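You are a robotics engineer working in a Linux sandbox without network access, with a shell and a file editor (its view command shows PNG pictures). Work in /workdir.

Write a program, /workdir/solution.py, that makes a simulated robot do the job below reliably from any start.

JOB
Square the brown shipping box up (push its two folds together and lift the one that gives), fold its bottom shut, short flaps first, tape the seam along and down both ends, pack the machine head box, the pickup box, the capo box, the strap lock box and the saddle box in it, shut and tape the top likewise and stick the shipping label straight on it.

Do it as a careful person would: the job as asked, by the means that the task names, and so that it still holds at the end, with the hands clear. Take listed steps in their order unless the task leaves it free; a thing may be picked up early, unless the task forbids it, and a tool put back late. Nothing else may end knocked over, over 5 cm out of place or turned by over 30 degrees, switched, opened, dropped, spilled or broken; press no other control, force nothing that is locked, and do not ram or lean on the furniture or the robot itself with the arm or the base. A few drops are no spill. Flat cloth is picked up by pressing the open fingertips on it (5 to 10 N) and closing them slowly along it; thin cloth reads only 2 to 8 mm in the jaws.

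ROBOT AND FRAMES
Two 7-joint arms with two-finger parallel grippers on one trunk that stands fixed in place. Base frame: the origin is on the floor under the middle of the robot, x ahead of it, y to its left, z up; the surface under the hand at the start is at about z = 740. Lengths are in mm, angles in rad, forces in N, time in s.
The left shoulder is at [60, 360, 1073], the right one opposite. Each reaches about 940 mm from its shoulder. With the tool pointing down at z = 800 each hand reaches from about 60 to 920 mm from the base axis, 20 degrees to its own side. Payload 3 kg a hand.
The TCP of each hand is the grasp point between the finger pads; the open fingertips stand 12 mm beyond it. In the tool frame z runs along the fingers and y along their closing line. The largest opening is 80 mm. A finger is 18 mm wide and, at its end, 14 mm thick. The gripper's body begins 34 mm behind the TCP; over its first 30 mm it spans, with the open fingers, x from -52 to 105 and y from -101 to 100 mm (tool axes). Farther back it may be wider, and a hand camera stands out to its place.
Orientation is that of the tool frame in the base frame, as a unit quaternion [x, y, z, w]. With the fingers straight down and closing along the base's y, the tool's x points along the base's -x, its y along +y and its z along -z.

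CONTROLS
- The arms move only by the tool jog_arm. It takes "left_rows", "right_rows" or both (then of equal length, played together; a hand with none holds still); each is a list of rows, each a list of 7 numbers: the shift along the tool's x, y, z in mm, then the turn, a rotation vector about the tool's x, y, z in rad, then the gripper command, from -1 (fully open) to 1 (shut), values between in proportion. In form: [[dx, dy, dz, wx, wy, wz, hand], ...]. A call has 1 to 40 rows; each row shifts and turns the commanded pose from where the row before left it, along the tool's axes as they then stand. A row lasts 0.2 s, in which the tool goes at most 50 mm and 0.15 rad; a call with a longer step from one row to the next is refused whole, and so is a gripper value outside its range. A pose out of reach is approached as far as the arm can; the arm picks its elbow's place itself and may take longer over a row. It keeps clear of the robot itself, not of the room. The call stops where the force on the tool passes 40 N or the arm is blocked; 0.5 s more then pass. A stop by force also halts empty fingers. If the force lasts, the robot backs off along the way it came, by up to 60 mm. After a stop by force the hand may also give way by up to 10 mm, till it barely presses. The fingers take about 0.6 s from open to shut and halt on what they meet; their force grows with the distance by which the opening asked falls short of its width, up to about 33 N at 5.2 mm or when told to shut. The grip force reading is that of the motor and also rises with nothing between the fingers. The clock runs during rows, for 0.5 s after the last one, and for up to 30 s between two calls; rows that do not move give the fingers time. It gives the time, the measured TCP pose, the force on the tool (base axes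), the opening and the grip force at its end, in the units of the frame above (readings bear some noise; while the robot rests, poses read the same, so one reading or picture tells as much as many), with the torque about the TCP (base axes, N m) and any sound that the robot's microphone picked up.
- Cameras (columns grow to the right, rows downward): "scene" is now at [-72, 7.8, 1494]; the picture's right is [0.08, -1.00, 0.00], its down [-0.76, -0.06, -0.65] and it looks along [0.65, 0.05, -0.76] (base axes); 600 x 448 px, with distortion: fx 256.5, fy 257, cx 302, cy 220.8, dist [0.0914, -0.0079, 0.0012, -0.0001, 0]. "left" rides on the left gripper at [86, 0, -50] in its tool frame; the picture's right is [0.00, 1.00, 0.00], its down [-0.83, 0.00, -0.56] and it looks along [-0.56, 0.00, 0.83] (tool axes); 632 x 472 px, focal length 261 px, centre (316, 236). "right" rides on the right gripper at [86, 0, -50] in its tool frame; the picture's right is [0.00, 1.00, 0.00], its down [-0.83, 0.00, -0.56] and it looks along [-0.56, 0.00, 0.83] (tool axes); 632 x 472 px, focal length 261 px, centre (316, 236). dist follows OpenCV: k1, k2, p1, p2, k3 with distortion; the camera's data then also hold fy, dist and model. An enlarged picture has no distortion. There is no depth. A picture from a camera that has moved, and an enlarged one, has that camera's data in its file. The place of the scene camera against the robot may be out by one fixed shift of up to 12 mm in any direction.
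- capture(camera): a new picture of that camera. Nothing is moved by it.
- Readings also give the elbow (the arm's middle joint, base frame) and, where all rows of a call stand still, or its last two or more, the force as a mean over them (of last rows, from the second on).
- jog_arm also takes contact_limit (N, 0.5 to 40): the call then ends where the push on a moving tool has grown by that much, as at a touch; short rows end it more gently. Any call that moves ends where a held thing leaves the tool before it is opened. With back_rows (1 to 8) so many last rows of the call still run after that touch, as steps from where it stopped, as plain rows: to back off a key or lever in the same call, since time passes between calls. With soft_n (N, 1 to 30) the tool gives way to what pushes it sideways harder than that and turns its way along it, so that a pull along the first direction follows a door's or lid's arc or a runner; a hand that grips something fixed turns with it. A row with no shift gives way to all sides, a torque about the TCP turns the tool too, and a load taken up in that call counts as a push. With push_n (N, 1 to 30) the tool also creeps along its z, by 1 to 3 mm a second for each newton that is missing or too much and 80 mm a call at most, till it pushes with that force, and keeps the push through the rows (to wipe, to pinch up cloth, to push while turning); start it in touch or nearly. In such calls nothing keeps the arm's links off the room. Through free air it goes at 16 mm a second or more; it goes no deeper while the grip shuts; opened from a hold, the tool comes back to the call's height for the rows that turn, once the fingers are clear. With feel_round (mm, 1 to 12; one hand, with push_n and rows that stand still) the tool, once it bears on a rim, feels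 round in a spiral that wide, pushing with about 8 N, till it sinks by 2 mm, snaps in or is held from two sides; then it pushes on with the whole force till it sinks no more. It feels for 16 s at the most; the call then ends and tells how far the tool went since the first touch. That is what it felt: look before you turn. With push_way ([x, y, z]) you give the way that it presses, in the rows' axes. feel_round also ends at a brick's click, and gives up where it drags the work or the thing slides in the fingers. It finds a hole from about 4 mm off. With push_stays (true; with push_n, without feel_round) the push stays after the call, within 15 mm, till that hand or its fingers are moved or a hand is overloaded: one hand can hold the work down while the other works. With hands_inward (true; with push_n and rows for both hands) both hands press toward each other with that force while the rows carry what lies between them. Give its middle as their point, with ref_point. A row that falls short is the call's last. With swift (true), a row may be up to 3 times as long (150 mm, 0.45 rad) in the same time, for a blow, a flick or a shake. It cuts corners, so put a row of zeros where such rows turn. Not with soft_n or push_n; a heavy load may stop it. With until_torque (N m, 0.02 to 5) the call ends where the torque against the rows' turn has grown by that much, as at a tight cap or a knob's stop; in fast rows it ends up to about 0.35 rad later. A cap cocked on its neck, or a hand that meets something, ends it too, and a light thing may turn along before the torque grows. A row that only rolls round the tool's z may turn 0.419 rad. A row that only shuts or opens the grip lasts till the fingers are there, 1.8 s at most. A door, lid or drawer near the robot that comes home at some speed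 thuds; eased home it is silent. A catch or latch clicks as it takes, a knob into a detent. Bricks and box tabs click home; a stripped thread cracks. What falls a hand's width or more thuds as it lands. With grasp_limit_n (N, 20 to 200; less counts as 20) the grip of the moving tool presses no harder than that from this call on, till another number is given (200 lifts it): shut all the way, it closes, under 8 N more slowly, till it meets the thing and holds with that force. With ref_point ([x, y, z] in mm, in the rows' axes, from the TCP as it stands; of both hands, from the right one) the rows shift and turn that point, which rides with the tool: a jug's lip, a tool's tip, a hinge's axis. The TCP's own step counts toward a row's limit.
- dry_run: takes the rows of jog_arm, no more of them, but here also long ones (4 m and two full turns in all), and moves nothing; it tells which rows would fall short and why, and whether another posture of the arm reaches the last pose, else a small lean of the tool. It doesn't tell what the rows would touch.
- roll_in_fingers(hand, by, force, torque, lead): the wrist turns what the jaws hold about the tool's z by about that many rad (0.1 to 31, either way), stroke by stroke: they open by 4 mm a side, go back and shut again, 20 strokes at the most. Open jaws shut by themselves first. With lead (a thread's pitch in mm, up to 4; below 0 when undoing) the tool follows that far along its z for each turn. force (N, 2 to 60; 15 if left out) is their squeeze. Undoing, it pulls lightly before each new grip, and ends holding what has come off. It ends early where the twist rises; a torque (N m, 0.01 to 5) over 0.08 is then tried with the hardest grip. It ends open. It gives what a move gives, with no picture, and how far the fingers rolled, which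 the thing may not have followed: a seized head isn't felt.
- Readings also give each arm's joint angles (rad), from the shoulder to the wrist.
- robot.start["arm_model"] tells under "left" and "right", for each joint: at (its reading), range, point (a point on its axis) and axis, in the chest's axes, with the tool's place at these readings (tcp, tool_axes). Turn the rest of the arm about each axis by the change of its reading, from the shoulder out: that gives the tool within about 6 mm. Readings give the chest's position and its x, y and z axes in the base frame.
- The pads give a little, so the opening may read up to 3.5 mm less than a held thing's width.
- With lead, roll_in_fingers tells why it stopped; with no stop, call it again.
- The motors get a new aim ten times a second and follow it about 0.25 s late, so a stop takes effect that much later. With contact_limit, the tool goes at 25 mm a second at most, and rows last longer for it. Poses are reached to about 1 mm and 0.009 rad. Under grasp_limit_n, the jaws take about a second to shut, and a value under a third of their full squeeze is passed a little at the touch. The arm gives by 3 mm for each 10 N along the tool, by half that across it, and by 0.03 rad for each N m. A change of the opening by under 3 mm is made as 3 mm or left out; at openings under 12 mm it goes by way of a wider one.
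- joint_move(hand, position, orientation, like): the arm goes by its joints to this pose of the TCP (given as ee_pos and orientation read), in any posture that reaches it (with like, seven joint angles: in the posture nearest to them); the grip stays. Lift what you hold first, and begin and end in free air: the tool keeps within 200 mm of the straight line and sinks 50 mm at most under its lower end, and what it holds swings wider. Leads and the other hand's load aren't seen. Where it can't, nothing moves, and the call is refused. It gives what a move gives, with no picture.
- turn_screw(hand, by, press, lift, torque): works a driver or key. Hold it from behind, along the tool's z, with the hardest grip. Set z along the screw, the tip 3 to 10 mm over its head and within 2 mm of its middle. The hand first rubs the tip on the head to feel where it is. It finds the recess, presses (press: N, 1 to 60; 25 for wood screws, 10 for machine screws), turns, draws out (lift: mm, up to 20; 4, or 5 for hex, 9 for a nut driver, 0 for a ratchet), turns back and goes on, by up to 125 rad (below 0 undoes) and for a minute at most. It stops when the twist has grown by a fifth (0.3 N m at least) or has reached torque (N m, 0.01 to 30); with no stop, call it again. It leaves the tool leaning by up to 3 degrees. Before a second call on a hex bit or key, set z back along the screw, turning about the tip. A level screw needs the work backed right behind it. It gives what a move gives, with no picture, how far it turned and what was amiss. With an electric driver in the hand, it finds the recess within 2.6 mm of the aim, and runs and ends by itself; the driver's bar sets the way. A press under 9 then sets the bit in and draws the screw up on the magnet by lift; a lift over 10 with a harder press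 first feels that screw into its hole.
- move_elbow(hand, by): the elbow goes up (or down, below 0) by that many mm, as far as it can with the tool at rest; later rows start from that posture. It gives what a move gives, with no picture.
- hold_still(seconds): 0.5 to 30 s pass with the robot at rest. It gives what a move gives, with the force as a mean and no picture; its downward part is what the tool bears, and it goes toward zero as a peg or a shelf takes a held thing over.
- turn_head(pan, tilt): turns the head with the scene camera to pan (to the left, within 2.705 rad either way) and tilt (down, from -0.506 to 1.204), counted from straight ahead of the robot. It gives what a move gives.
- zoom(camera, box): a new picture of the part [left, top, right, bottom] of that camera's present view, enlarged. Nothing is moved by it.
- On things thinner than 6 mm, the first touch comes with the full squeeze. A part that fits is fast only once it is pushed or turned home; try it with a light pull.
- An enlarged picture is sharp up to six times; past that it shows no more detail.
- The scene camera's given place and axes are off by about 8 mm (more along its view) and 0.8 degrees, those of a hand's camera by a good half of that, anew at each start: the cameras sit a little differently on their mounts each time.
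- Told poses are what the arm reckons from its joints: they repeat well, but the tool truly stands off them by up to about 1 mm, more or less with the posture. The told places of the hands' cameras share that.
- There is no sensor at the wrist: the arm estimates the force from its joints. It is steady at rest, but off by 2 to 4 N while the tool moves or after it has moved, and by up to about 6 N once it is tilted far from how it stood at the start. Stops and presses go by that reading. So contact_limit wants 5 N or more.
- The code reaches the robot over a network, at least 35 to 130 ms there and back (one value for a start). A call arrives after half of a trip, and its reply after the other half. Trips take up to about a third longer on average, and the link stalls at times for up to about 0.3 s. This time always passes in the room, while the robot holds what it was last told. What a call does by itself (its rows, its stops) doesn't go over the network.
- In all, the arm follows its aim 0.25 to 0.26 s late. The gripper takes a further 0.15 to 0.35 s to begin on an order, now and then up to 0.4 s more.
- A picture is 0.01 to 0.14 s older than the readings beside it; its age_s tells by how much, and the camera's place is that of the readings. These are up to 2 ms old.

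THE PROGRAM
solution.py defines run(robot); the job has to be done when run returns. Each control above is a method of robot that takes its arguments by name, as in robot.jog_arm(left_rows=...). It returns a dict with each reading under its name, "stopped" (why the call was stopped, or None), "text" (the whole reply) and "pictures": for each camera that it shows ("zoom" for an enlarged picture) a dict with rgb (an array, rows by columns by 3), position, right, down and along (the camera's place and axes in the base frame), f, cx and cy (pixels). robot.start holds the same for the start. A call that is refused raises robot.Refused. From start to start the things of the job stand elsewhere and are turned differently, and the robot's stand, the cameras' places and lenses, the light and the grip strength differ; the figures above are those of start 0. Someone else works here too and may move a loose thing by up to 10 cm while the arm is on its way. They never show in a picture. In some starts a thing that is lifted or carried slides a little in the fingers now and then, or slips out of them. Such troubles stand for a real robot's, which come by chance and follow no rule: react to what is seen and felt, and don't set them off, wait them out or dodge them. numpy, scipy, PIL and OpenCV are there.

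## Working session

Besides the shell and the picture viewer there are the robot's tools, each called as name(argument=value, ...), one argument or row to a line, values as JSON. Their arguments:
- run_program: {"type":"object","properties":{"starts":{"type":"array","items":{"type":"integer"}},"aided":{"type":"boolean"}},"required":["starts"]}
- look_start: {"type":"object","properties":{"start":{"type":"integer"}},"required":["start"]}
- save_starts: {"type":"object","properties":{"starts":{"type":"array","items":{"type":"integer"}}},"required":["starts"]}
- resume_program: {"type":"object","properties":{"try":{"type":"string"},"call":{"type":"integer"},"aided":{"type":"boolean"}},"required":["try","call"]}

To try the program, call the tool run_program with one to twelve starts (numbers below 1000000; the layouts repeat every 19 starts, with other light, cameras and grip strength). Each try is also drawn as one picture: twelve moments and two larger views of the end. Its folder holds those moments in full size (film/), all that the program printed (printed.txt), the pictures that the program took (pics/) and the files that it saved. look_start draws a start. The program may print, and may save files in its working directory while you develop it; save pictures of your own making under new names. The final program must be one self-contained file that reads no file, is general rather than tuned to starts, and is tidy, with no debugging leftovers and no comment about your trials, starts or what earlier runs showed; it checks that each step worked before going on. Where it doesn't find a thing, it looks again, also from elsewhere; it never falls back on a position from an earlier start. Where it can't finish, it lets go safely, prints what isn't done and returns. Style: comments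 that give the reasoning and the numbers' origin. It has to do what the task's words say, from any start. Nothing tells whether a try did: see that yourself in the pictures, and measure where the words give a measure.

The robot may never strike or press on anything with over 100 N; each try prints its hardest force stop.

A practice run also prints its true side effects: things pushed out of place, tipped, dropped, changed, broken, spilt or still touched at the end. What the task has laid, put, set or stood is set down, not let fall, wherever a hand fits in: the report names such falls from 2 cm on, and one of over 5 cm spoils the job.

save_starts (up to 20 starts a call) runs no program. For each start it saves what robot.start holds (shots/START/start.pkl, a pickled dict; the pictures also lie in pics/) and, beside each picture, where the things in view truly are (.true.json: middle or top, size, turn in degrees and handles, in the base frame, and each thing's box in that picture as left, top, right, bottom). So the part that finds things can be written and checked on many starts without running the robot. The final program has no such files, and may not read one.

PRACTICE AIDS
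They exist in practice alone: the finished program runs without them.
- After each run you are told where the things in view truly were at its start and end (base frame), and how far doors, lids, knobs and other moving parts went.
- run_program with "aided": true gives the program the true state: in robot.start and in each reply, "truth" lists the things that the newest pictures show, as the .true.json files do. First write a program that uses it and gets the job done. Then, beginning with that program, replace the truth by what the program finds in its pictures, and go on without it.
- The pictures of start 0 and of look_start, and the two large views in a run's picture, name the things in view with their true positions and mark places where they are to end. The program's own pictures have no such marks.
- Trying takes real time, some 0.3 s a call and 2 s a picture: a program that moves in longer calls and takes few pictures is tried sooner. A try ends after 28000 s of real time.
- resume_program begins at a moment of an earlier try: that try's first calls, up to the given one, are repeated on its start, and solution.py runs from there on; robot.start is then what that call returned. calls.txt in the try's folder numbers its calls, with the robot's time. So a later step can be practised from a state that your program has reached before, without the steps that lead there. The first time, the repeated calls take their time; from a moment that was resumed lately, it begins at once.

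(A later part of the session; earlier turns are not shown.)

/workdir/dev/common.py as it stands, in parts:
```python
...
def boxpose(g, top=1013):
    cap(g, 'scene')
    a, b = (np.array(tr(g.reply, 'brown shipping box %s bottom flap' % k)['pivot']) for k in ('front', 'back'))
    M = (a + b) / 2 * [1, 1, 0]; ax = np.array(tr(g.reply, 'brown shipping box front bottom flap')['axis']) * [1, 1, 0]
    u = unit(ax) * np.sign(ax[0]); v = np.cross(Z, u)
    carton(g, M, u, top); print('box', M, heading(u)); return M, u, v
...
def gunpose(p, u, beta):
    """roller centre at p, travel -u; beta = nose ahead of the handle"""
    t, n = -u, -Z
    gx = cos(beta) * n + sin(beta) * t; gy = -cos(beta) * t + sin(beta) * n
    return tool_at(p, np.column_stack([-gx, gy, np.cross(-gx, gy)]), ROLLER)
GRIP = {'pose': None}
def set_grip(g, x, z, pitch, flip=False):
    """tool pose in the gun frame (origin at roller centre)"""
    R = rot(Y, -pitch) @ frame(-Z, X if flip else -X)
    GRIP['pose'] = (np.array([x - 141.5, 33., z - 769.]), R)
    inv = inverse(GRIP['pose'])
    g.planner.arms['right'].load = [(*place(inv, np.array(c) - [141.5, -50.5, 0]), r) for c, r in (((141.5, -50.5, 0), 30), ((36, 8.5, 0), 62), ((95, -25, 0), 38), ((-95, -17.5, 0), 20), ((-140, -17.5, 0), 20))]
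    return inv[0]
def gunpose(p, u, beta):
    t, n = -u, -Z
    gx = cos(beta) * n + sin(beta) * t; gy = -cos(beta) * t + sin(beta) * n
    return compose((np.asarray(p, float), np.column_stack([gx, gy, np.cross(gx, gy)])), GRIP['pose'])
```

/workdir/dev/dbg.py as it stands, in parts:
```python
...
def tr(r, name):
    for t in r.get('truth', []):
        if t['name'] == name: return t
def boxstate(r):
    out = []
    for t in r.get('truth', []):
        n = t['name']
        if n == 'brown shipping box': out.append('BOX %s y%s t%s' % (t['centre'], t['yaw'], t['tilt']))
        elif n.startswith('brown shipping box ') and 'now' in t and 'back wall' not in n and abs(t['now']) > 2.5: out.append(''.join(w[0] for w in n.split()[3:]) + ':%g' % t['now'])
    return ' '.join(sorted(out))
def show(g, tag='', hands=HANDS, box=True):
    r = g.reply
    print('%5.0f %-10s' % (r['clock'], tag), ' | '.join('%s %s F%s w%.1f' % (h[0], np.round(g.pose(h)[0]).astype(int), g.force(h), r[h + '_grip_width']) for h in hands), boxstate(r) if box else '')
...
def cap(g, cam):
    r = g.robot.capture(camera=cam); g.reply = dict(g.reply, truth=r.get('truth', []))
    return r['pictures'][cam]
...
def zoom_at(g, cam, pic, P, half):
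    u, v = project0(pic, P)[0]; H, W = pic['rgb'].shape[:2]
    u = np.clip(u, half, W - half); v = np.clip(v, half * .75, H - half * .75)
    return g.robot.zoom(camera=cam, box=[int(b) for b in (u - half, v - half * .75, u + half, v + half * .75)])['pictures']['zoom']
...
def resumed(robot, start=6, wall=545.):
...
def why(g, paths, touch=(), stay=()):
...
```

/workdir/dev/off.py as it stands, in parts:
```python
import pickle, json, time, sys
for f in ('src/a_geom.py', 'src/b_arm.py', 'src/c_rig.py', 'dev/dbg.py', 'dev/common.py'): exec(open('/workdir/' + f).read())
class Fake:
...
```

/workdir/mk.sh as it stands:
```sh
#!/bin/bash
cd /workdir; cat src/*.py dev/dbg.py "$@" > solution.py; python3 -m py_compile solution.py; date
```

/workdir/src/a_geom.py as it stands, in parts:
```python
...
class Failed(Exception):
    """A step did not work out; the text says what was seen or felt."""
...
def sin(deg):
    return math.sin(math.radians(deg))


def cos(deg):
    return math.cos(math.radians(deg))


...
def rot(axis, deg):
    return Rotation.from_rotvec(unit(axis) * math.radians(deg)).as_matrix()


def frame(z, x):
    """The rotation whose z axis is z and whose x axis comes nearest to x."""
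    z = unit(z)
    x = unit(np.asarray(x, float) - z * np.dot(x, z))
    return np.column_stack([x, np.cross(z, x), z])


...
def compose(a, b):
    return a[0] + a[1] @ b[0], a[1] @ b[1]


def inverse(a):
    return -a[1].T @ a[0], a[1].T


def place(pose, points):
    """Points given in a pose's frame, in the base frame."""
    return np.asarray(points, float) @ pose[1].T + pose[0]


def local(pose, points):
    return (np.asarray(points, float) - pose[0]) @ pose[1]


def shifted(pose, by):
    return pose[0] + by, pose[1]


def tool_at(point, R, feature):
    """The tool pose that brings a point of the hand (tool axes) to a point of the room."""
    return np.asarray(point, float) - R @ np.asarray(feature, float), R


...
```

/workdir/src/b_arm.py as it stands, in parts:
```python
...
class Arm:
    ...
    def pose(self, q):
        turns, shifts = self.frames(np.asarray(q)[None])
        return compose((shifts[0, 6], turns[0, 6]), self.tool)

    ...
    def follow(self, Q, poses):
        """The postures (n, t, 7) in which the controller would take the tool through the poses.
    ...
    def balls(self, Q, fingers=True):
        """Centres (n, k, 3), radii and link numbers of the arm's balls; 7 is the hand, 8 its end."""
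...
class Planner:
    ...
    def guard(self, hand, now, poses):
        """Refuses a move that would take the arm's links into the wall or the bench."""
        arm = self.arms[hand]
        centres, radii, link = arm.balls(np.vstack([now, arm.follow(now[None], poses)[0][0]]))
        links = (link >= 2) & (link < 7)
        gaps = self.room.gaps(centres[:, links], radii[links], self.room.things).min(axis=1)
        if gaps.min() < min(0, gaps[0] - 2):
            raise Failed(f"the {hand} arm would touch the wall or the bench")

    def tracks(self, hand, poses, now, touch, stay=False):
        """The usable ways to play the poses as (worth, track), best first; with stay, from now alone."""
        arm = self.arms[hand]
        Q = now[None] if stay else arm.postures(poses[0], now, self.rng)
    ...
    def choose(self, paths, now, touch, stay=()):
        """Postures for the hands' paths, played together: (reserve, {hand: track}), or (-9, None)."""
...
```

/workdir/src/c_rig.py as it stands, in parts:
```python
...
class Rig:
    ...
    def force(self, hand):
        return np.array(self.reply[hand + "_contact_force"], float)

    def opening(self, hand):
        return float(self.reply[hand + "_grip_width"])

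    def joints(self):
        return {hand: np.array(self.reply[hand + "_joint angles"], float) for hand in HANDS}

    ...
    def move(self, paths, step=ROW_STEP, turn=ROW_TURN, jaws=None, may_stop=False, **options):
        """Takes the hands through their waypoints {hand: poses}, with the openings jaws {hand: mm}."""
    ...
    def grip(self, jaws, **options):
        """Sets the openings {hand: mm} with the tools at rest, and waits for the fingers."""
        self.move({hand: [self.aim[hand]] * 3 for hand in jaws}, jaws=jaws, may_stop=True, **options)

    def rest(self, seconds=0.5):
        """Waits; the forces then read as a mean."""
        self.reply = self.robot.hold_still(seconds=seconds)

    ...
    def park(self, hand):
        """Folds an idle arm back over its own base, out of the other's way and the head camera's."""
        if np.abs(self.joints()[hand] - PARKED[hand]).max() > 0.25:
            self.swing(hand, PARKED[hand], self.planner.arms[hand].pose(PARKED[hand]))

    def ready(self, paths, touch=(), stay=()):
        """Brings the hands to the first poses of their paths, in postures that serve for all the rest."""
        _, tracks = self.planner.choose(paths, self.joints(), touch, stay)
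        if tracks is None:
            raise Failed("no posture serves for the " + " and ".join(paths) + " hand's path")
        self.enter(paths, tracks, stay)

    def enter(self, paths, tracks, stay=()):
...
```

```bash
cd /workdir; tail -n 2 runs/038_start6/calls.txt
cat > dev/e19.py <<'E'
def run(robot):
    g = resumed(robot); del g.room.things['red tape gun']; M, u, v = boxpose(g, 932)
    RO = set_grip(g, -50.5, 765, 19)
    E = M - 118.6 * u + 930.6 * Z
    wall = lambda d, out, beta=-50: gunpose(E - (12 + out) * u - d * Z, u, beta)
    corner = lambda a, out, beta=-50: gunpose(E + (12 + out) * (-sin(a) * u + cos(a) * Z), u, beta)
    top = lambda s, out, beta: gunpose(E + s * u + (12 + out) * Z, u, beta)
    sc = cap(g, 'scene')
    def st(tag, pic=False):
        g.rest(); r = g.reply; x = ''
        if pic:
            cap(g, 'scene'); k = tr(g.reply, 'red tape gun')
            x = '%s gun %s' % (boxstate(g.reply), k and local(g.pose('right'), k['centre']))
        print('%-10s L%s R%s w%.1f T%s roller %s' % (tag, g.force('left'), g.force('right') + [0, 1.2, 3.6], g.opening('right'), np.round(np.array(r['right_torque']) * 100), place(g.pose('right'), RO) - E), x)
    g.move({'right': [top(190, -3, -10)]})
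    g.move({'left': [shifted(g.pose('left'), 40 * Z)]}, step=6); st('lifted', True)
    g.move({'left': [shifted(g.aim['left'], 60 * Z + 230 * Y)]})
    g.move({'right': [top(110, -3, -20)]}, step=10); st('top')
    g.move({'right': [top(15, -4, -35)]}, step=10); st('top', True)
    hold = lambda s, h, lean=10: tool_at(M + s * u + (930.6 + h) * Z, frame(-sin(lean) * u - cos(lean) * Z, u), [9, 0, 12])
    path = [hold(60, 40), hold(60, -6)]
    g.ready({'left': path}, touch=['carton']); g.move({'left': path[1:]}, step=8); st('held')
    g.move({'right': [top(4, -4, -40), corner(20, 0, -42), corner(45, 2, -45), corner(70, 1, -48), wall(8, -2)]}, step=4); st('corner')
    g.move({'right': [wall(15, -7)]}, step=4); st('wall')
    g.move({'right': [wall(35, -7)]}, step=4); st('wall')
    g.move({'right': [wall(55, -7)]}, step=4); st('wall', True)
    def tip(beta, out):
        B = E - 55 * Z + 25 * Z - out * u
        p, R = gunpose(np.zeros(3), u, beta); G = compose((p, R), inverse(GRIP['pose']))
        return p + B - place(G, [-10.5, 25.5, 0]), R
    for b, o in ((-42, -3), (-35, -3), (-25, -3)): g.move({'right': [tip(b, o)]}, step=4, turn=0.04); st('tip %d' % b)
    g.move({'right': [tip(-25, 15)]}, step=4); st('off')
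    g.move({'right': [tip(-25, 50)]}, step=6); st('off')
    g.move({'right': [shifted(g.aim['right'], -150 * Y + 60 * Z)]}, step=15); st('aside')
    zoom_at(g, 'scene', sc, E, 45)
E
./mk.sh dev/common.py dev/e19.py
```

```text
203 301.8 s capture
204 301.9 s zoom
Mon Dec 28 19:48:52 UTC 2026
```

resume_program(
  try="038_start6",
  call=204,
  aided=true,
)

```text
start 6: the program crashed; ended at 308 s after 7 calls; force stops 0; side effects: post gun is still touched; picture: runs/039_start6/film.png
truly, at the start (base frame, mm): brown shipping box middle [535.0, 171.0, 742.0], turned -90.0 degrees; machine head box middle [726.0, 376.0, 759.0], turned -90.0 degrees; brown shipping box inside top [490.0, 171.0, 829.0], turned -90.0 degrees; pickup box middle [411.0, 440.0, 758.0], turned -83.0 degrees; capo box middle [594.0, 447.0, 754.0], turned -87.0 degrees; strap lock box middle [798.0, 248.0, 755.0], turned -62.0 degrees; saddle box middle [821.0, 36.0, 752.0], turned -68.0 degrees; shipping label middle [680.0, -380.0, 815.0], turned -90.0 degrees; brown shipping box back wall middle [535.0, -1.0, 752.0], turned to 178.0 degrees (shut 90.0, open 0.0); red tape gun middle [548.0, -216.0, 769.0], turned 2.0 degrees; brown shipping box back bottom flap middle [441.0, -1.0, 752.0], turned to 0.0 degrees (shut 90.0, open 0.0); brown shipping box back top flap middle [629.0, -1.0, 752.0], turned to 0.0 degrees (shut 90.0, open 0.0); brown shipping box left bottom flap middle [445.0, 200.0, 749.0], turned to 0.0 degrees (shut 90.0, open 0.0); brown shipping box front bottom flap middle [441.0, 171.0, 742.0], turned to 0.0 degrees (shut 90.0, open 0.0); brown shipping box left wall middle [535.0, 200.0, 749.0], turned to 2.0 degrees (shut 90.0, open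 0.0); brown shipping box front top flap middle [629.0, 171.0, 742.0], turned to 0.0 degrees (shut 90.0, open 0.0)
truly, at the end (base frame, mm): brown shipping box middle [519.0, -26.0, 877.0], turned -3.0 degrees; machine head box middle [726.0, 376.0, 759.0], turned -90.0 degrees; brown shipping box inside top [524.0, 61.0, 922.0], turned -3.0 degrees; pickup box middle [411.0, 440.0, 758.0], turned -83.0 degrees; capo box middle [594.0, 447.0, 754.0], turned -87.0 degrees; strap lock box middle [798.0, 248.0, 755.0], turned -62.0 degrees; saddle box middle [821.0, 36.0, 752.0], turned -68.0 degrees; shipping label middle [680.0, -380.0, 815.0], turned -90.0 degrees; red tape gun middle [621.0, 55.0, 1090.0], turned -9.0 degrees; brown shipping box back bottom flap middle [526.0, 105.0, 928.0], turned to 90.3 degrees (shut 90.0, open 0.0); brown shipping box front bottom flap middle [521.0, 17.0, 928.0], turned to 90.3 degrees (shut 90.0, open 0.0); brown shipping box back wall middle [529.0, 149.0, 877.0], turned to 90.1 degrees (shut 90.0, open 0.0); brown shipping box left bottom flap middle [451.0, 66.0, 924.0], turned to 90.0 degrees (shut 90.0, open 0.0); brown shipping box left wall middle [407.0, 68.0, 877.0], turned to 89.9 degrees (shut 90.0, open 0.0); brown shipping box left top flap middle [407.0, 68.0, 787.0], turned to -1.0 degrees (shut 90.0, open 0.0)
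truly, parts that move: brown shipping box back wall turns from 90 (shut) to 0 (open) degrees: 178 at the start, 90.1 to 178 on the way, 90.1 at the end; brown shipping box back bottom flap turns from 90 (shut) to 0 (open) degrees: 0 at the start, 0 to 90.3 on the way, 90.3 at the end; brown shipping box back top flap turns from 90 (shut) to 0 (open) degrees: 0 at the start, 0 to 0 on the way, 0 at the end; brown shipping box left bottom flap turns from 90 (shut) to 0 (open) degrees: 0 at the start, 0 to 90 on the way, 90 at the end; brown shipping box front bottom flap turns from 90 (shut) to 0 (open) degrees: 0 at the start, 0 to 90.3 on the way, 90.3 at the end; brown shipping box left wall turns from 90 (shut) to 0 (open) degrees: 2 at the start, 2 to 89.9 on the way, 89.9 at the end; brown shipping box front top flap turns from 90 (shut) to 0 (open) degrees: 0 at the start, 0 to 0 on the way, 0 at the end; brown shipping box left top flap turns from 90 (shut) to 0 (open) degrees: -1 at the start, -1 to -1 on the way, -1 at the end
box [524.   61.5   0. ] -3.4336303624505224
lifted     L[ 0.9 -1.3 -1.8] R[ 1.4  0.5 16.1] w22.1 T[ 33.  -3. -11.] roller [189.5 -10.1  10.9] BOX [519.0, -26.0, 877.0] y-3.0 t90 bbf:90.3 fbf:90.3 lbf:90 lw:89.9 gun [-48.9  17.3  11.8]
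   NOTE #7 jog_arm ['the left forearm leant on something, up to 31 N', 'stopped in row 6 (left hand): the arm was blocked (forearm on something outside); the commanded pose is now the measured one']
Traceback (most recent call last):
  File "solution.py", line 622, in run
    g.move({'left': [shifted(g.aim['left'], 60 * Z + 230 * Y)]})
    ~~~~~~^^^^^^^^^^^^^^^^^^^^^^^^^^^^^^^^^^^^^^^^^^^^^^^^^^^^^^
  File "solution.py", line 416, in move
    raise Failed(stopped)
<run_path>.Failed: stopped in row 6 (left hand): the arm was blocked (forearm on something outside); the commanded pose is now the measured one
```

```bash
cd /workdir; tail -n 3 runs/039_start6/calls.txt; python3 - <<'E'
s=open('dev/e19.py').read()
s=s.replace("""    g.move({'right': [top(190, -3, -10)]})
    g.move({'left': [shifted(g.pose('left'), 40 * Z)]}, step=6); st('lifted', True)
    g.move({'left': [shifted(g.aim['left'], 60 * Z + 230 * Y)]})
""","""    c, r, link = g.planner.arms['left'].balls(g.joints()['left'][None]); i = np.argsort(-(c[0, :, 1] + r))[:3]; print(g.joints()['left'], c[0, i], r[i], link[i], g.reply['left_elbow'])
    g.move({'left': [shifted(g.pose('left'), -40 * Y + 40 * Z)]}); g.park('left')
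""")
open('dev/e19.py','w').write(s)
E
./mk.sh dev/common.py dev/e19.py
```

```text
209 305.9 s hold_still
210 305.9 s capture
211 308.0 s jog_arm
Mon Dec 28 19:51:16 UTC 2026
```

resume_program(
  try="039_start6",
  call=211,
  aided=true,
)

```text
start 6: the program crashed; ended at 308 s after 2 calls; force stops 0; side effects: post gun is still touched; picture: runs/040_start6/film.png
truly, at the start (base frame, mm): brown shipping box middle [535.0, 171.0, 742.0], turned -90.0 degrees; machine head box middle [726.0, 376.0, 759.0], turned -90.0 degrees; brown shipping box inside top [490.0, 171.0, 829.0], turned -90.0 degrees; pickup box middle [411.0, 440.0, 758.0], turned -83.0 degrees; capo box middle [594.0, 447.0, 754.0], turned -87.0 degrees; strap lock box middle [798.0, 248.0, 755.0], turned -62.0 degrees; saddle box middle [821.0, 36.0, 752.0], turned -68.0 degrees; shipping label middle [680.0, -380.0, 815.0], turned -90.0 degrees; brown shipping box back wall middle [535.0, -1.0, 752.0], turned to 178.0 degrees (shut 90.0, open 0.0); red tape gun middle [548.0, -216.0, 769.0], turned 2.0 degrees; brown shipping box back bottom flap middle [441.0, -1.0, 752.0], turned to 0.0 degrees (shut 90.0, open 0.0); brown shipping box back top flap middle [629.0, -1.0, 752.0], turned to 0.0 degrees (shut 90.0, open 0.0); brown shipping box left bottom flap middle [445.0, 200.0, 749.0], turned to 0.0 degrees (shut 90.0, open 0.0); brown shipping box front bottom flap middle [441.0, 171.0, 742.0], turned to 0.0 degrees (shut 90.0, open 0.0); brown shipping box left wall middle [535.0, 200.0, 749.0], turned to 2.0 degrees (shut 90.0, open 0.0); brown shipping box front top flap middle [629.0, 171.0, 742.0], turned to 0.0 degrees (shut 90.0, open 0.0)
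truly, at the end (base frame, mm): brown shipping box middle [519.0, -26.0, 877.0], turned -3.0 degrees; machine head box middle [726.0, 376.0, 759.0], turned -90.0 degrees; brown shipping box inside top [524.0, 61.0, 922.0], turned -3.0 degrees; pickup box middle [411.0, 440.0, 758.0], turned -83.0 degrees; capo box middle [594.0, 447.0, 754.0], turned -87.0 degrees; strap lock box middle [798.0, 248.0, 755.0], turned -62.0 degrees; shipping label middle [680.0, -380.0, 815.0], turned -90.0 degrees; red tape gun middle [621.0, 55.0, 1090.0], turned -9.0 degrees; brown shipping box back bottom flap middle [526.0, 105.0, 928.0], turned to 90.3 degrees (shut 90.0, open 0.0); brown shipping box front bottom flap middle [521.0, 17.0, 928.0], turned to 90.3 degrees (shut 90.0, open 0.0); brown shipping box back wall middle [529.0, 149.0, 877.0], turned to 90.1 degrees (shut 90.0, open 0.0); brown shipping box left bottom flap middle [451.0, 66.0, 924.0], turned to 90.0 degrees (shut 90.0, open 0.0); brown shipping box left wall middle [407.0, 68.0, 877.0], turned to 89.9 degrees (shut 90.0, open 0.0); brown shipping box left top flap middle [407.0, 68.0, 787.0], turned to -1.0 degrees (shut 90.0, open 0.0)
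truly, parts that move: brown shipping box back wall turns from 90 (shut) to 0 (open) degrees: 178 at the start, 90.1 to 178 on the way, 90.1 at the end; brown shipping box back bottom flap turns from 90 (shut) to 0 (open) degrees: 0 at the start, 0 to 90.3 on the way, 90.3 at the end; brown shipping box back top flap turns from 90 (shut) to 0 (open) degrees: 0 at the start, 0 to 0 on the way, 0 at the end; brown shipping box left bottom flap turns from 90 (shut) to 0 (open) degrees: 0 at the start, 0 to 90 on the way, 90 at the end; brown shipping box front bottom flap turns from 90 (shut) to 0 (open) degrees: 0 at the start, 0 to 90.3 on the way, 90.3 at the end; brown shipping box left wall turns from 90 (shut) to 0 (open) degrees: 2 at the start, 2 to 89.9 on the way, 89.9 at the end; brown shipping box front top flap turns from 90 (shut) to 0 (open) degrees: 0 at the start, 0 to 0 on the way, 0 at the end; brown shipping box left top flap turns from 90 (shut) to 0 (open) degrees: -1 at the start, -1 to -1 on the way, -1 at the end
box [524.   61.5   0. ] -3.4336303624505224
[ 0.4 -0.7 -0.3  3.  -0.5  0.4  0.5] [[ -57.8  484.9 1356.2]
 [  85.   425.  1073.1]
 [ -92.6  418.  1265.9]] [60. 66. 65.] [2 1 2] [-66.9, 432.0, 1365.0]
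Traceback (most recent call last):
  File "solution.py", line 621, in run
    g.move({'left': [shifted(g.pose('left'), -40 * Y + 40 * Z)]}); g.park('left')
    ~~~~~~^^^^^^^^^^^^^^^^^^^^^^^^^^^^^^^^^^^^^^^^^^^^^^^^^^^^^^^
  File "solution.py", line 403, in move
    self.planner.guard(hand, self.joints()[hand], poses)
    ~~~~~~~~~~~~~~~~~~^^^^^^^^^^^^^^^^^^^^^^^^^^^^^^^^^^
  File "solution.py", line 275, in guard
    raise Failed(f"the {hand} arm would touch the wall or the bench")
<run_path>.Failed: the left arm would touch the wall or the bench
```

```bash
cd /workdir; python3 - <<'E'
s=open('src/b_arm.py').read()
s=s.replace('''        """Refuses a move that would take the arm's links into the wall or the bench."""
        arm = self.arms[hand]
        centres, radii, link = arm.balls(np.vstack([now, arm.follow(now[None], poses)[0][0]]))
''','''        """Refuses a move that would take the arm's links into the wall or the bench.

        At a joint's limit the controller swings the elbow in a way that cannot be foreseen.
        """
        arm = self.arms[hand]
        track = np.vstack([now, arm.follow(now[None], poses)[0][0]])
        margins = np.minimum(track - arm.low, arm.high - track).min(axis=1)
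        if margins.min() < min(0.02, margins[0] - 0.01):
            raise Failed(f"the {hand} arm would meet a joint's limit")
        centres, radii, link = arm.balls(track)
''')
open('src/b_arm.py','w').write(s)
s=open('dev/e19.py').read()
a=s.index("    c, r, link"); b=s.index("    g.move({'right': [top(110")
s=s[:a]+"    g.park('left')\n"+s[b:]
open('dev/e19.py','w').write(s)
E
./mk.sh dev/common.py dev/e19.py
```

```text
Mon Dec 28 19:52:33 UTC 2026
```

resume_program(
  try="039_start6",
  call=210,
  aided=true,
)

```text
start 6: the program crashed; ended at 357 s after 32 calls; force stops 0; side effects: post carton back bottom is still touched; post carton front bottom is still touched; post gun is still touched; picture: runs/041_start6/film.png
truly, at the start (base frame, mm): brown shipping box middle [535.0, 171.0, 742.0], turned -90.0 degrees; machine head box middle [726.0, 376.0, 759.0], turned -90.0 degrees; brown shipping box inside top [490.0, 171.0, 829.0], turned -90.0 degrees; pickup box middle [411.0, 440.0, 758.0], turned -83.0 degrees; capo box middle [594.0, 447.0, 754.0], turned -87.0 degrees; strap lock box middle [798.0, 248.0, 755.0], turned -62.0 degrees; saddle box middle [821.0, 36.0, 752.0], turned -68.0 degrees; shipping label middle [680.0, -380.0, 815.0], turned -90.0 degrees; brown shipping box back wall middle [535.0, -1.0, 752.0], turned to 178.0 degrees (shut 90.0, open 0.0); red tape gun middle [548.0, -216.0, 769.0], turned 2.0 degrees; brown shipping box back bottom flap middle [441.0, -1.0, 752.0], turned to 0.0 degrees (shut 90.0, open 0.0); brown shipping box back top flap middle [629.0, -1.0, 752.0], turned to 0.0 degrees (shut 90.0, open 0.0); brown shipping box left bottom flap middle [445.0, 200.0, 749.0],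 turned to 0.0 degrees (shut 90.0, open 0.0); brown shipping box front bottom flap middle [441.0, 171.0, 742.0], turned to 0.0 degrees (shut 90.0, open 0.0); brown shipping box left wall middle [535.0, 200.0, 749.0], turned to 2.0 degrees (shut 90.0, open 0.0); brown shipping box front top flap middle [629.0, 171.0, 742.0], turned to 0.0 degrees (shut 90.0, open 0.0)
truly, at the end (base frame, mm): brown shipping box middle [520.0, -27.0, 877.0], turned -3.0 degrees; machine head box middle [726.0, 376.0, 759.0], turned -90.0 degrees; pickup box middle [411.0, 440.0, 758.0], turned -83.0 degrees; capo box middle [594.0, 447.0, 754.0], turned -87.0 degrees; strap lock box middle [798.0, 248.0, 755.0], turned -62.0 degrees; shipping label middle [680.0, -380.0, 815.0], turned -90.0 degrees; brown shipping box front bottom flap middle [522.0, 17.0, 928.0], turned to 90.2 degrees (shut 90.0, open 0.0); brown shipping box back bottom flap middle [528.0, 105.0, 928.0], turned to 90.2 degrees (shut 90.0, open 0.0); red tape gun middle [322.0, 72.0, 1025.0], turned -6.0 degrees; brown shipping box back wall middle [530.0, 148.0, 877.0], turned to 90.1 degrees (shut 90.0, open 0.0); brown shipping box left bottom flap middle [452.0, 65.0, 924.0], turned to 90.0 degrees (shut 90.0, open 0.0); brown shipping box left wall middle [408.0, 68.0, 877.0], turned to 89.9 degrees (shut 90.0, open 0.0); brown shipping box left top flap middle [408.0, 68.0, 787.0], turned to -1.0 degrees (shut 90.0, open 0.0); shipping box leaflet middle [969.0, 130.0, 873.0], turned -90.0 degrees
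truly, parts that move: brown shipping box back wall turns from 90 (shut) to 0 (open) degrees: 178 at the start, 90.1 to 178 on the way, 90.1 at the end; brown shipping box back bottom flap turns from 90 (shut) to 0 (open) degrees: 0 at the start, 0 to 90.3 on the way, 90.2 at the end; brown shipping box back top flap turns from 90 (shut) to 0 (open) degrees: 0 at the start, 0 to 0 on the way, 0 at the end; brown shipping box left bottom flap turns from 90 (shut) to 0 (open) degrees: 0 at the start, 0 to 90 on the way, 90 at the end; brown shipping box front bottom flap turns from 90 (shut) to 0 (open) degrees: 0 at the start, 0 to 90.3 on the way, 90.2 at the end; brown shipping box left wall turns from 90 (shut) to 0 (open) degrees: 2 at the start, 2 to 89.9 on the way, 89.9 at the end; brown shipping box front top flap turns from 90 (shut) to 0 (open) degrees: 0 at the start, 0 to 0 on the way, 0 at the end; brown shipping box left top flap turns from 90 (shut) to 0 (open) degrees: -1 at the start, -1 to -1 on the way, -1 at the end
box [524.   61.5   0. ] -3.4336303624505224
   NOTE #5 jog_arm ['heard: rip, rip']
top        L[ 0.8 -0.3 -0.8] R[ 1.3  0.3 15.9] w22.1 T[  7. -64. -12.] roller [115.   -7.9   9.9] 
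   NOTE #7 jog_arm ['heard: rip, rip']
top        L[ 1.1 -0.2 -0.9] R[ 0.7 -0.7  8.5] w22.4 T[ -3. -30.   3.] roller [17.5 -3.5  6.9] BOX [519.0, -26.0, 877.0] y-3.0 t90 bbf:90.3 fbf:90.2 lbf:90 lw:89.9 gun [-48.   19.7  12.5]
held       L[-4.7  1.5 12.7] R[-0.3 -0.4  7.6] w22.4 T[ -3. -43. -16.] roller [17.1 -3.4  6.9] 
   NOTE #14 jog_arm ['heard: rip']
corner     L[-4.6  0.4 12.8] R[ 1.5 -0.6  0.1] w22.1 T[ 9. 43.  8.] roller [-11.1  -1.3 -11.7] 
   NOTE #16 jog_arm ['heard: rip']
wall       L[-1.8 -0.3 12.1] R[-3.6  0.   0.4] w22.1 T[ 4. 84.  7.] roller [ -9.3  -0.2 -21.5] 
wall       L[-2.6  0.  12.2] R[-2.7  0.5 -1.2] w22.1 T[33. 62.  9.] roller [ -9.   -0.3 -40.6] 
wall       L[-2.9 -0.1 12.1] R[-2.3  0.4  0.5] w22.1 T[11. 89. 17.] roller [ -9.2  -0.3 -60.1] BOX [519.0, -27.0, 878.0] y-3.0 t90 bbf:90.2 fbf:90.2 lbf:90 lw:89.9 gun [-48.8  16.8  12.4]
   NOTE #23 jog_arm ['heard: snap']
tip -42    L[-3.5  0.3 12.3] R[ 0.4  0.3 -0.6] w22.1 T[ 2. 27.  2.] roller [-11.1  -1.9 -59. ] 
tip -35    L[-3.4  0.3 12.3] R[ 0.4  0.7 -0.6] w22.1 T[-2. 17. -7.] roller [-13.8  -0.3 -57. ] 
tip -25    L[-1.1 -0.1 11.3] R[-4.6 -0.3  2.4] w22.1 T[ 9. 75.  3.] roller [-20.9   1.  -53.2] 
off        L[-1.4  0.4 11.7] R[1.6 0.  0.7] w22.1 T[11. 38. 14.] roller [-35.    0.9 -54.2] 
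off        L[-1.3  0.2 11.7] R[0.9 0.2 0.5] w22.1 T[15. 25.  2.] roller [-70.2   2.6 -54.2] 
Traceback (most recent call last):
  File "solution.py", line 644, in run
    g.move({'right': [shifted(g.aim['right'], -150 * Y + 60 * Z)]}, step=15); st('aside')
    ~~~~~~^^^^^^^^^^^^^^^^^^^^^^^^^^^^^^^^^^^^^^^^^^^^^^^^^^^^^^^^^^^^^^^^^^
  File "solution.py", line 410, in move
    self.planner.guard(hand, self.joints()[hand], poses)
    ~~~~~~~~~~~~~~~~~~^^^^^^^^^^^^^^^^^^^^^^^^^^^^^^^^^^
  File "solution.py", line 277, in guard
    raise Failed(f"the {hand} arm would meet a joint's limit")
<run_path>.Failed: the right arm would meet a joint's limit
```

```bash
cd /workdir; tail -n 1 runs/041_start6/calls.txt; python3 -c "
from PIL import Image
im=Image.open('runs/041_start6/film.png'); im.crop((0,600,1280,1000)).save('/tmp/m.png')"
```

```text
242 356.8 s hold_still
```

View /tmp/m.png

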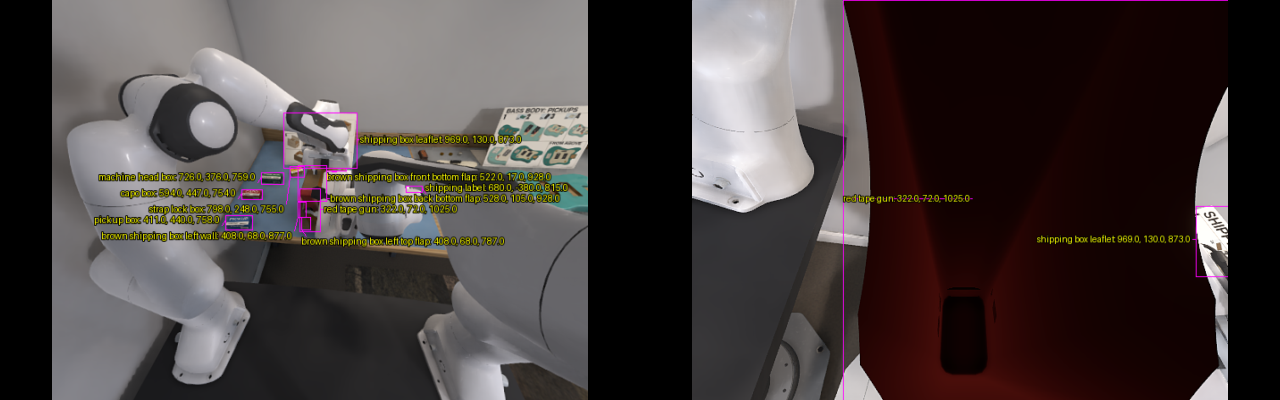

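```bash
cd /workdir
cat > dev/e20.py <<'E'
def run(robot):
    g = resumed(robot); del g.room.things['red tape gun']; M, u, v = boxpose(g, 932)
    RO = set_grip(g, -50.5, 765, 19)
    g.move({'left': [shifted(g.pose('left'), 50 * Z)]}, step=8); g.park('left')
    G = (np.array([548, -216, 769.]), rot(Z, 2)); G = (place(G, [141.5, -50.5, 0]), G[1])
    put = compose(G, GRIP['pose']); path = [shifted(put, 120 * Z), shifted(put, 10 * Z), shifted(put, 0 * Z)]
    g.ready({'right': path}); g.move({'right': path[1:2]}, step=20); g.move({'right': path[2:]}, step=3); g.rest(); show(g, 'gun down', box=False)
    g.grip({'right': 50}); g.move({'right': [shifted(put, 100 * Z)]}, step=20); g.planner.arms['right'].load = []
    g.room.things['gun'] = ((np.array([548, -216, 769.]), rot(Z, 2)), np.array([154, 63, 29.]))
    g.park('right'); sc = cap(g, 'scene'); zoom_at(g, 'scene', sc, M + 880 * Z, 50); print(tr(g.reply, 'red tape gun'))
    M, u, v = boxpose(g, 932)
    for sense in (1, -1):
        def clamp(side, roll, gap, z, pitch, C=M):
            o = side * v; T = rot(v, sense * roll); pt = pitch * cos(roll) * abs(cos(roll))
            R = T @ frame(-cos(pt) * o - sin(pt) * Z, -Z)
            return C + z * Z + (89.6 + gap + 12 * cos(pt) + 9 * abs(sin(pt))) * o + 12 * sin(pt) * (T @ Z), R
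        P = lambda seq: {'left': [clamp(1, *s) for s in seq], 'right': [clamp(-1, *s) for s in seq]}
        seq = [(0, 30, 930, 20), (0, 15, 855, 20), (0, -3, 855, 20), (0, -3, 930, 20)] + [(a, -3, 930, 20) for a in range(15, 181, 15)] + [(180, -3, 815.6, 20), (180, 15, 815.6, 20), (180, 30, 950, 20)]
        spare, tracks = g.planner.choose(P(seq), g.joints(), ['carton']); print(sense, spare)
        if tracks is not None: break
        why(g, P(seq), ['carton'])
    g.enter(P(seq), tracks)
    g.move(P(seq[1:2]), jaws={'left': 80, 'right': 80}); g.move(P(seq[2:3]), step=4); g.rest(); show(g, 'clamped')
    g.move(P(seq[3:4]), step=15); cap(g, 'scene'); show(g, 'up')
    g.move(P(seq[4:10])); g.rest(); cap(g, 'scene'); show(g, '90')
    g.move(P(seq[10:16])); g.rest(); cap(g, 'scene'); show(g, '180'); print(tr(g.reply, 'brown shipping box'))
    g.move(P(seq[16:17]), step=10); g.rest(); show(g, 'down')
    g.move(P(seq[17:]), step=10); cap(g, 'scene'); show(g, 'free')
    for t in g.reply['truth']:
        if 'shipping box' in t['name']: print({k: t[k] for k in t if k not in ('box',)})
E
./mk.sh dev/common.py dev/e20.py
```

```text
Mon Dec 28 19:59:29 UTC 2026
```

resume_program(
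  try="041_start6",
  call=242,
  aided=true,
)

```text
start 6: the program crashed; ended at 385 s after 18 calls; force stops 0; side effects: none; picture: runs/042_start6/film.png
truly, at the start (base frame, mm): brown shipping box middle [535.0, 171.0, 742.0], turned -90.0 degrees; machine head box middle [726.0, 376.0, 759.0], turned -90.0 degrees; brown shipping box inside top [490.0, 171.0, 829.0], turned -90.0 degrees; pickup box middle [411.0, 440.0, 758.0], turned -83.0 degrees; capo box middle [594.0, 447.0, 754.0], turned -87.0 degrees; strap lock box middle [798.0, 248.0, 755.0], turned -62.0 degrees; saddle box middle [821.0, 36.0, 752.0], turned -68.0 degrees; shipping label middle [680.0, -380.0, 815.0], turned -90.0 degrees; brown shipping box back wall middle [535.0, -1.0, 752.0], turned to 178.0 degrees (shut 90.0, open 0.0); red tape gun middle [548.0, -216.0, 769.0], turned 2.0 degrees; brown shipping box back bottom flap middle [441.0, -1.0, 752.0], turned to 0.0 degrees (shut 90.0, open 0.0); brown shipping box back top flap middle [629.0, -1.0, 752.0], turned to 0.0 degrees (shut 90.0, open 0.0); brown shipping box left bottom flap middle [445.0, 200.0, 749.0], turned to 0.0 degrees (shut 90.0, open 0.0); brown shipping box front bottom flap middle [441.0, 171.0, 742.0], turned to 0.0 degrees (shut 90.0, open 0.0); brown shipping box left wall middle [535.0, 200.0, 749.0], turned to 2.0 degrees (shut 90.0, open 0.0); brown shipping box front top flap middle [629.0, 171.0, 742.0], turned to 0.0 degrees (shut 90.0, open 0.0)
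truly, at the end (base frame, mm): brown shipping box middle [519.0, -27.0, 877.0], turned -3.0 degrees; machine head box middle [726.0, 376.0, 759.0], turned -90.0 degrees; brown shipping box inside top [525.0, 61.0, 922.0], turned -3.0 degrees; pickup box middle [411.0, 440.0, 758.0], turned -83.0 degrees; capo box middle [594.0, 447.0, 754.0], turned -87.0 degrees; strap lock box middle [798.0, 248.0, 755.0], turned -62.0 degrees; saddle box middle [821.0, 36.0, 752.0], turned -68.0 degrees; shipping label middle [680.0, -380.0, 815.0], turned -90.0 degrees; brown shipping box left bottom flap middle [452.0, 65.0, 924.0], turned to 89.9 degrees (shut 90.0, open 0.0); brown shipping box back bottom flap middle [527.0, 105.0, 928.0], turned to 90.2 degrees (shut 90.0, open 0.0); brown shipping box left wall middle [408.0, 68.0, 877.0], turned to 89.9 degrees (shut 90.0, open 0.0); brown shipping box back wall middle [530.0, 149.0, 877.0], turned to 90.1 degrees (shut 90.0, open 0.0)
truly, parts that move: brown shipping box back wall turns from 90 (shut) to 0 (open) degrees: 178 at the start, 90.1 to 178 on the way, 90.1 at the end; brown shipping box back bottom flap turns from 90 (shut) to 0 (open) degrees: 0 at the start, 0 to 90.3 on the way, 90.2 at the end; brown shipping box back top flap turns from 90 (shut) to 0 (open) degrees: 0 at the start, 0 to 0 on the way, 0 at the end; brown shipping box left bottom flap turns from 90 (shut) to 0 (open) degrees: 0 at the start, 0 to 90 on the way, 89.9 at the end; brown shipping box front bottom flap turns from 90 (shut) to 0 (open) degrees: 0 at the start, 0 to 90.3 on the way, 90.2 at the end; brown shipping box left wall turns from 90 (shut) to 0 (open) degrees: 2 at the start, 2 to 89.9 on the way, 89.9 at the end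; brown shipping box front top flap turns from 90 (shut) to 0 (open) degrees: 0 at the start, 0 to 0 on the way, 0 at the end; brown shipping box right bottom flap turns from 90 (shut) to 0 (open) degrees: 90 at the start, 89.9 to 90 on the way, 89.9 at the end
box [525.   60.5   0. ] -3.4336303624505224
  376 gun down   l [ 294  336 1177] F[0.  0.5 0.1] w79.2 | r [ 498 -235  766] F[ 1.  -0.3 -4.2] w22.1 
None
Traceback (most recent call last):
  File "solution.py", line 623, in run
    M, u, v = boxpose(g, 932)
              ~~~~~~~^^^^^^^^
  File "solution.py", line 590, in boxpose
    a, b = (np.array(tr(g.reply, 'brown shipping box %s bottom flap' % k)['pivot']) for k in ('front', 'back'))
    ^^^^
  File "solution.py", line 590, in <genexpr>
    a, b = (np.array(tr(g.reply, 'brown shipping box %s bottom flap' % k)['pivot']) for k in ('front', 'back'))
                     ~~~~~~~~~~~~~~~~~~~~~~~~~~~~~~~~~~~~~~~~~~~~~~~~~~~~^^^^^^^^^
TypeError: 'NoneType' object is not subscriptable
```

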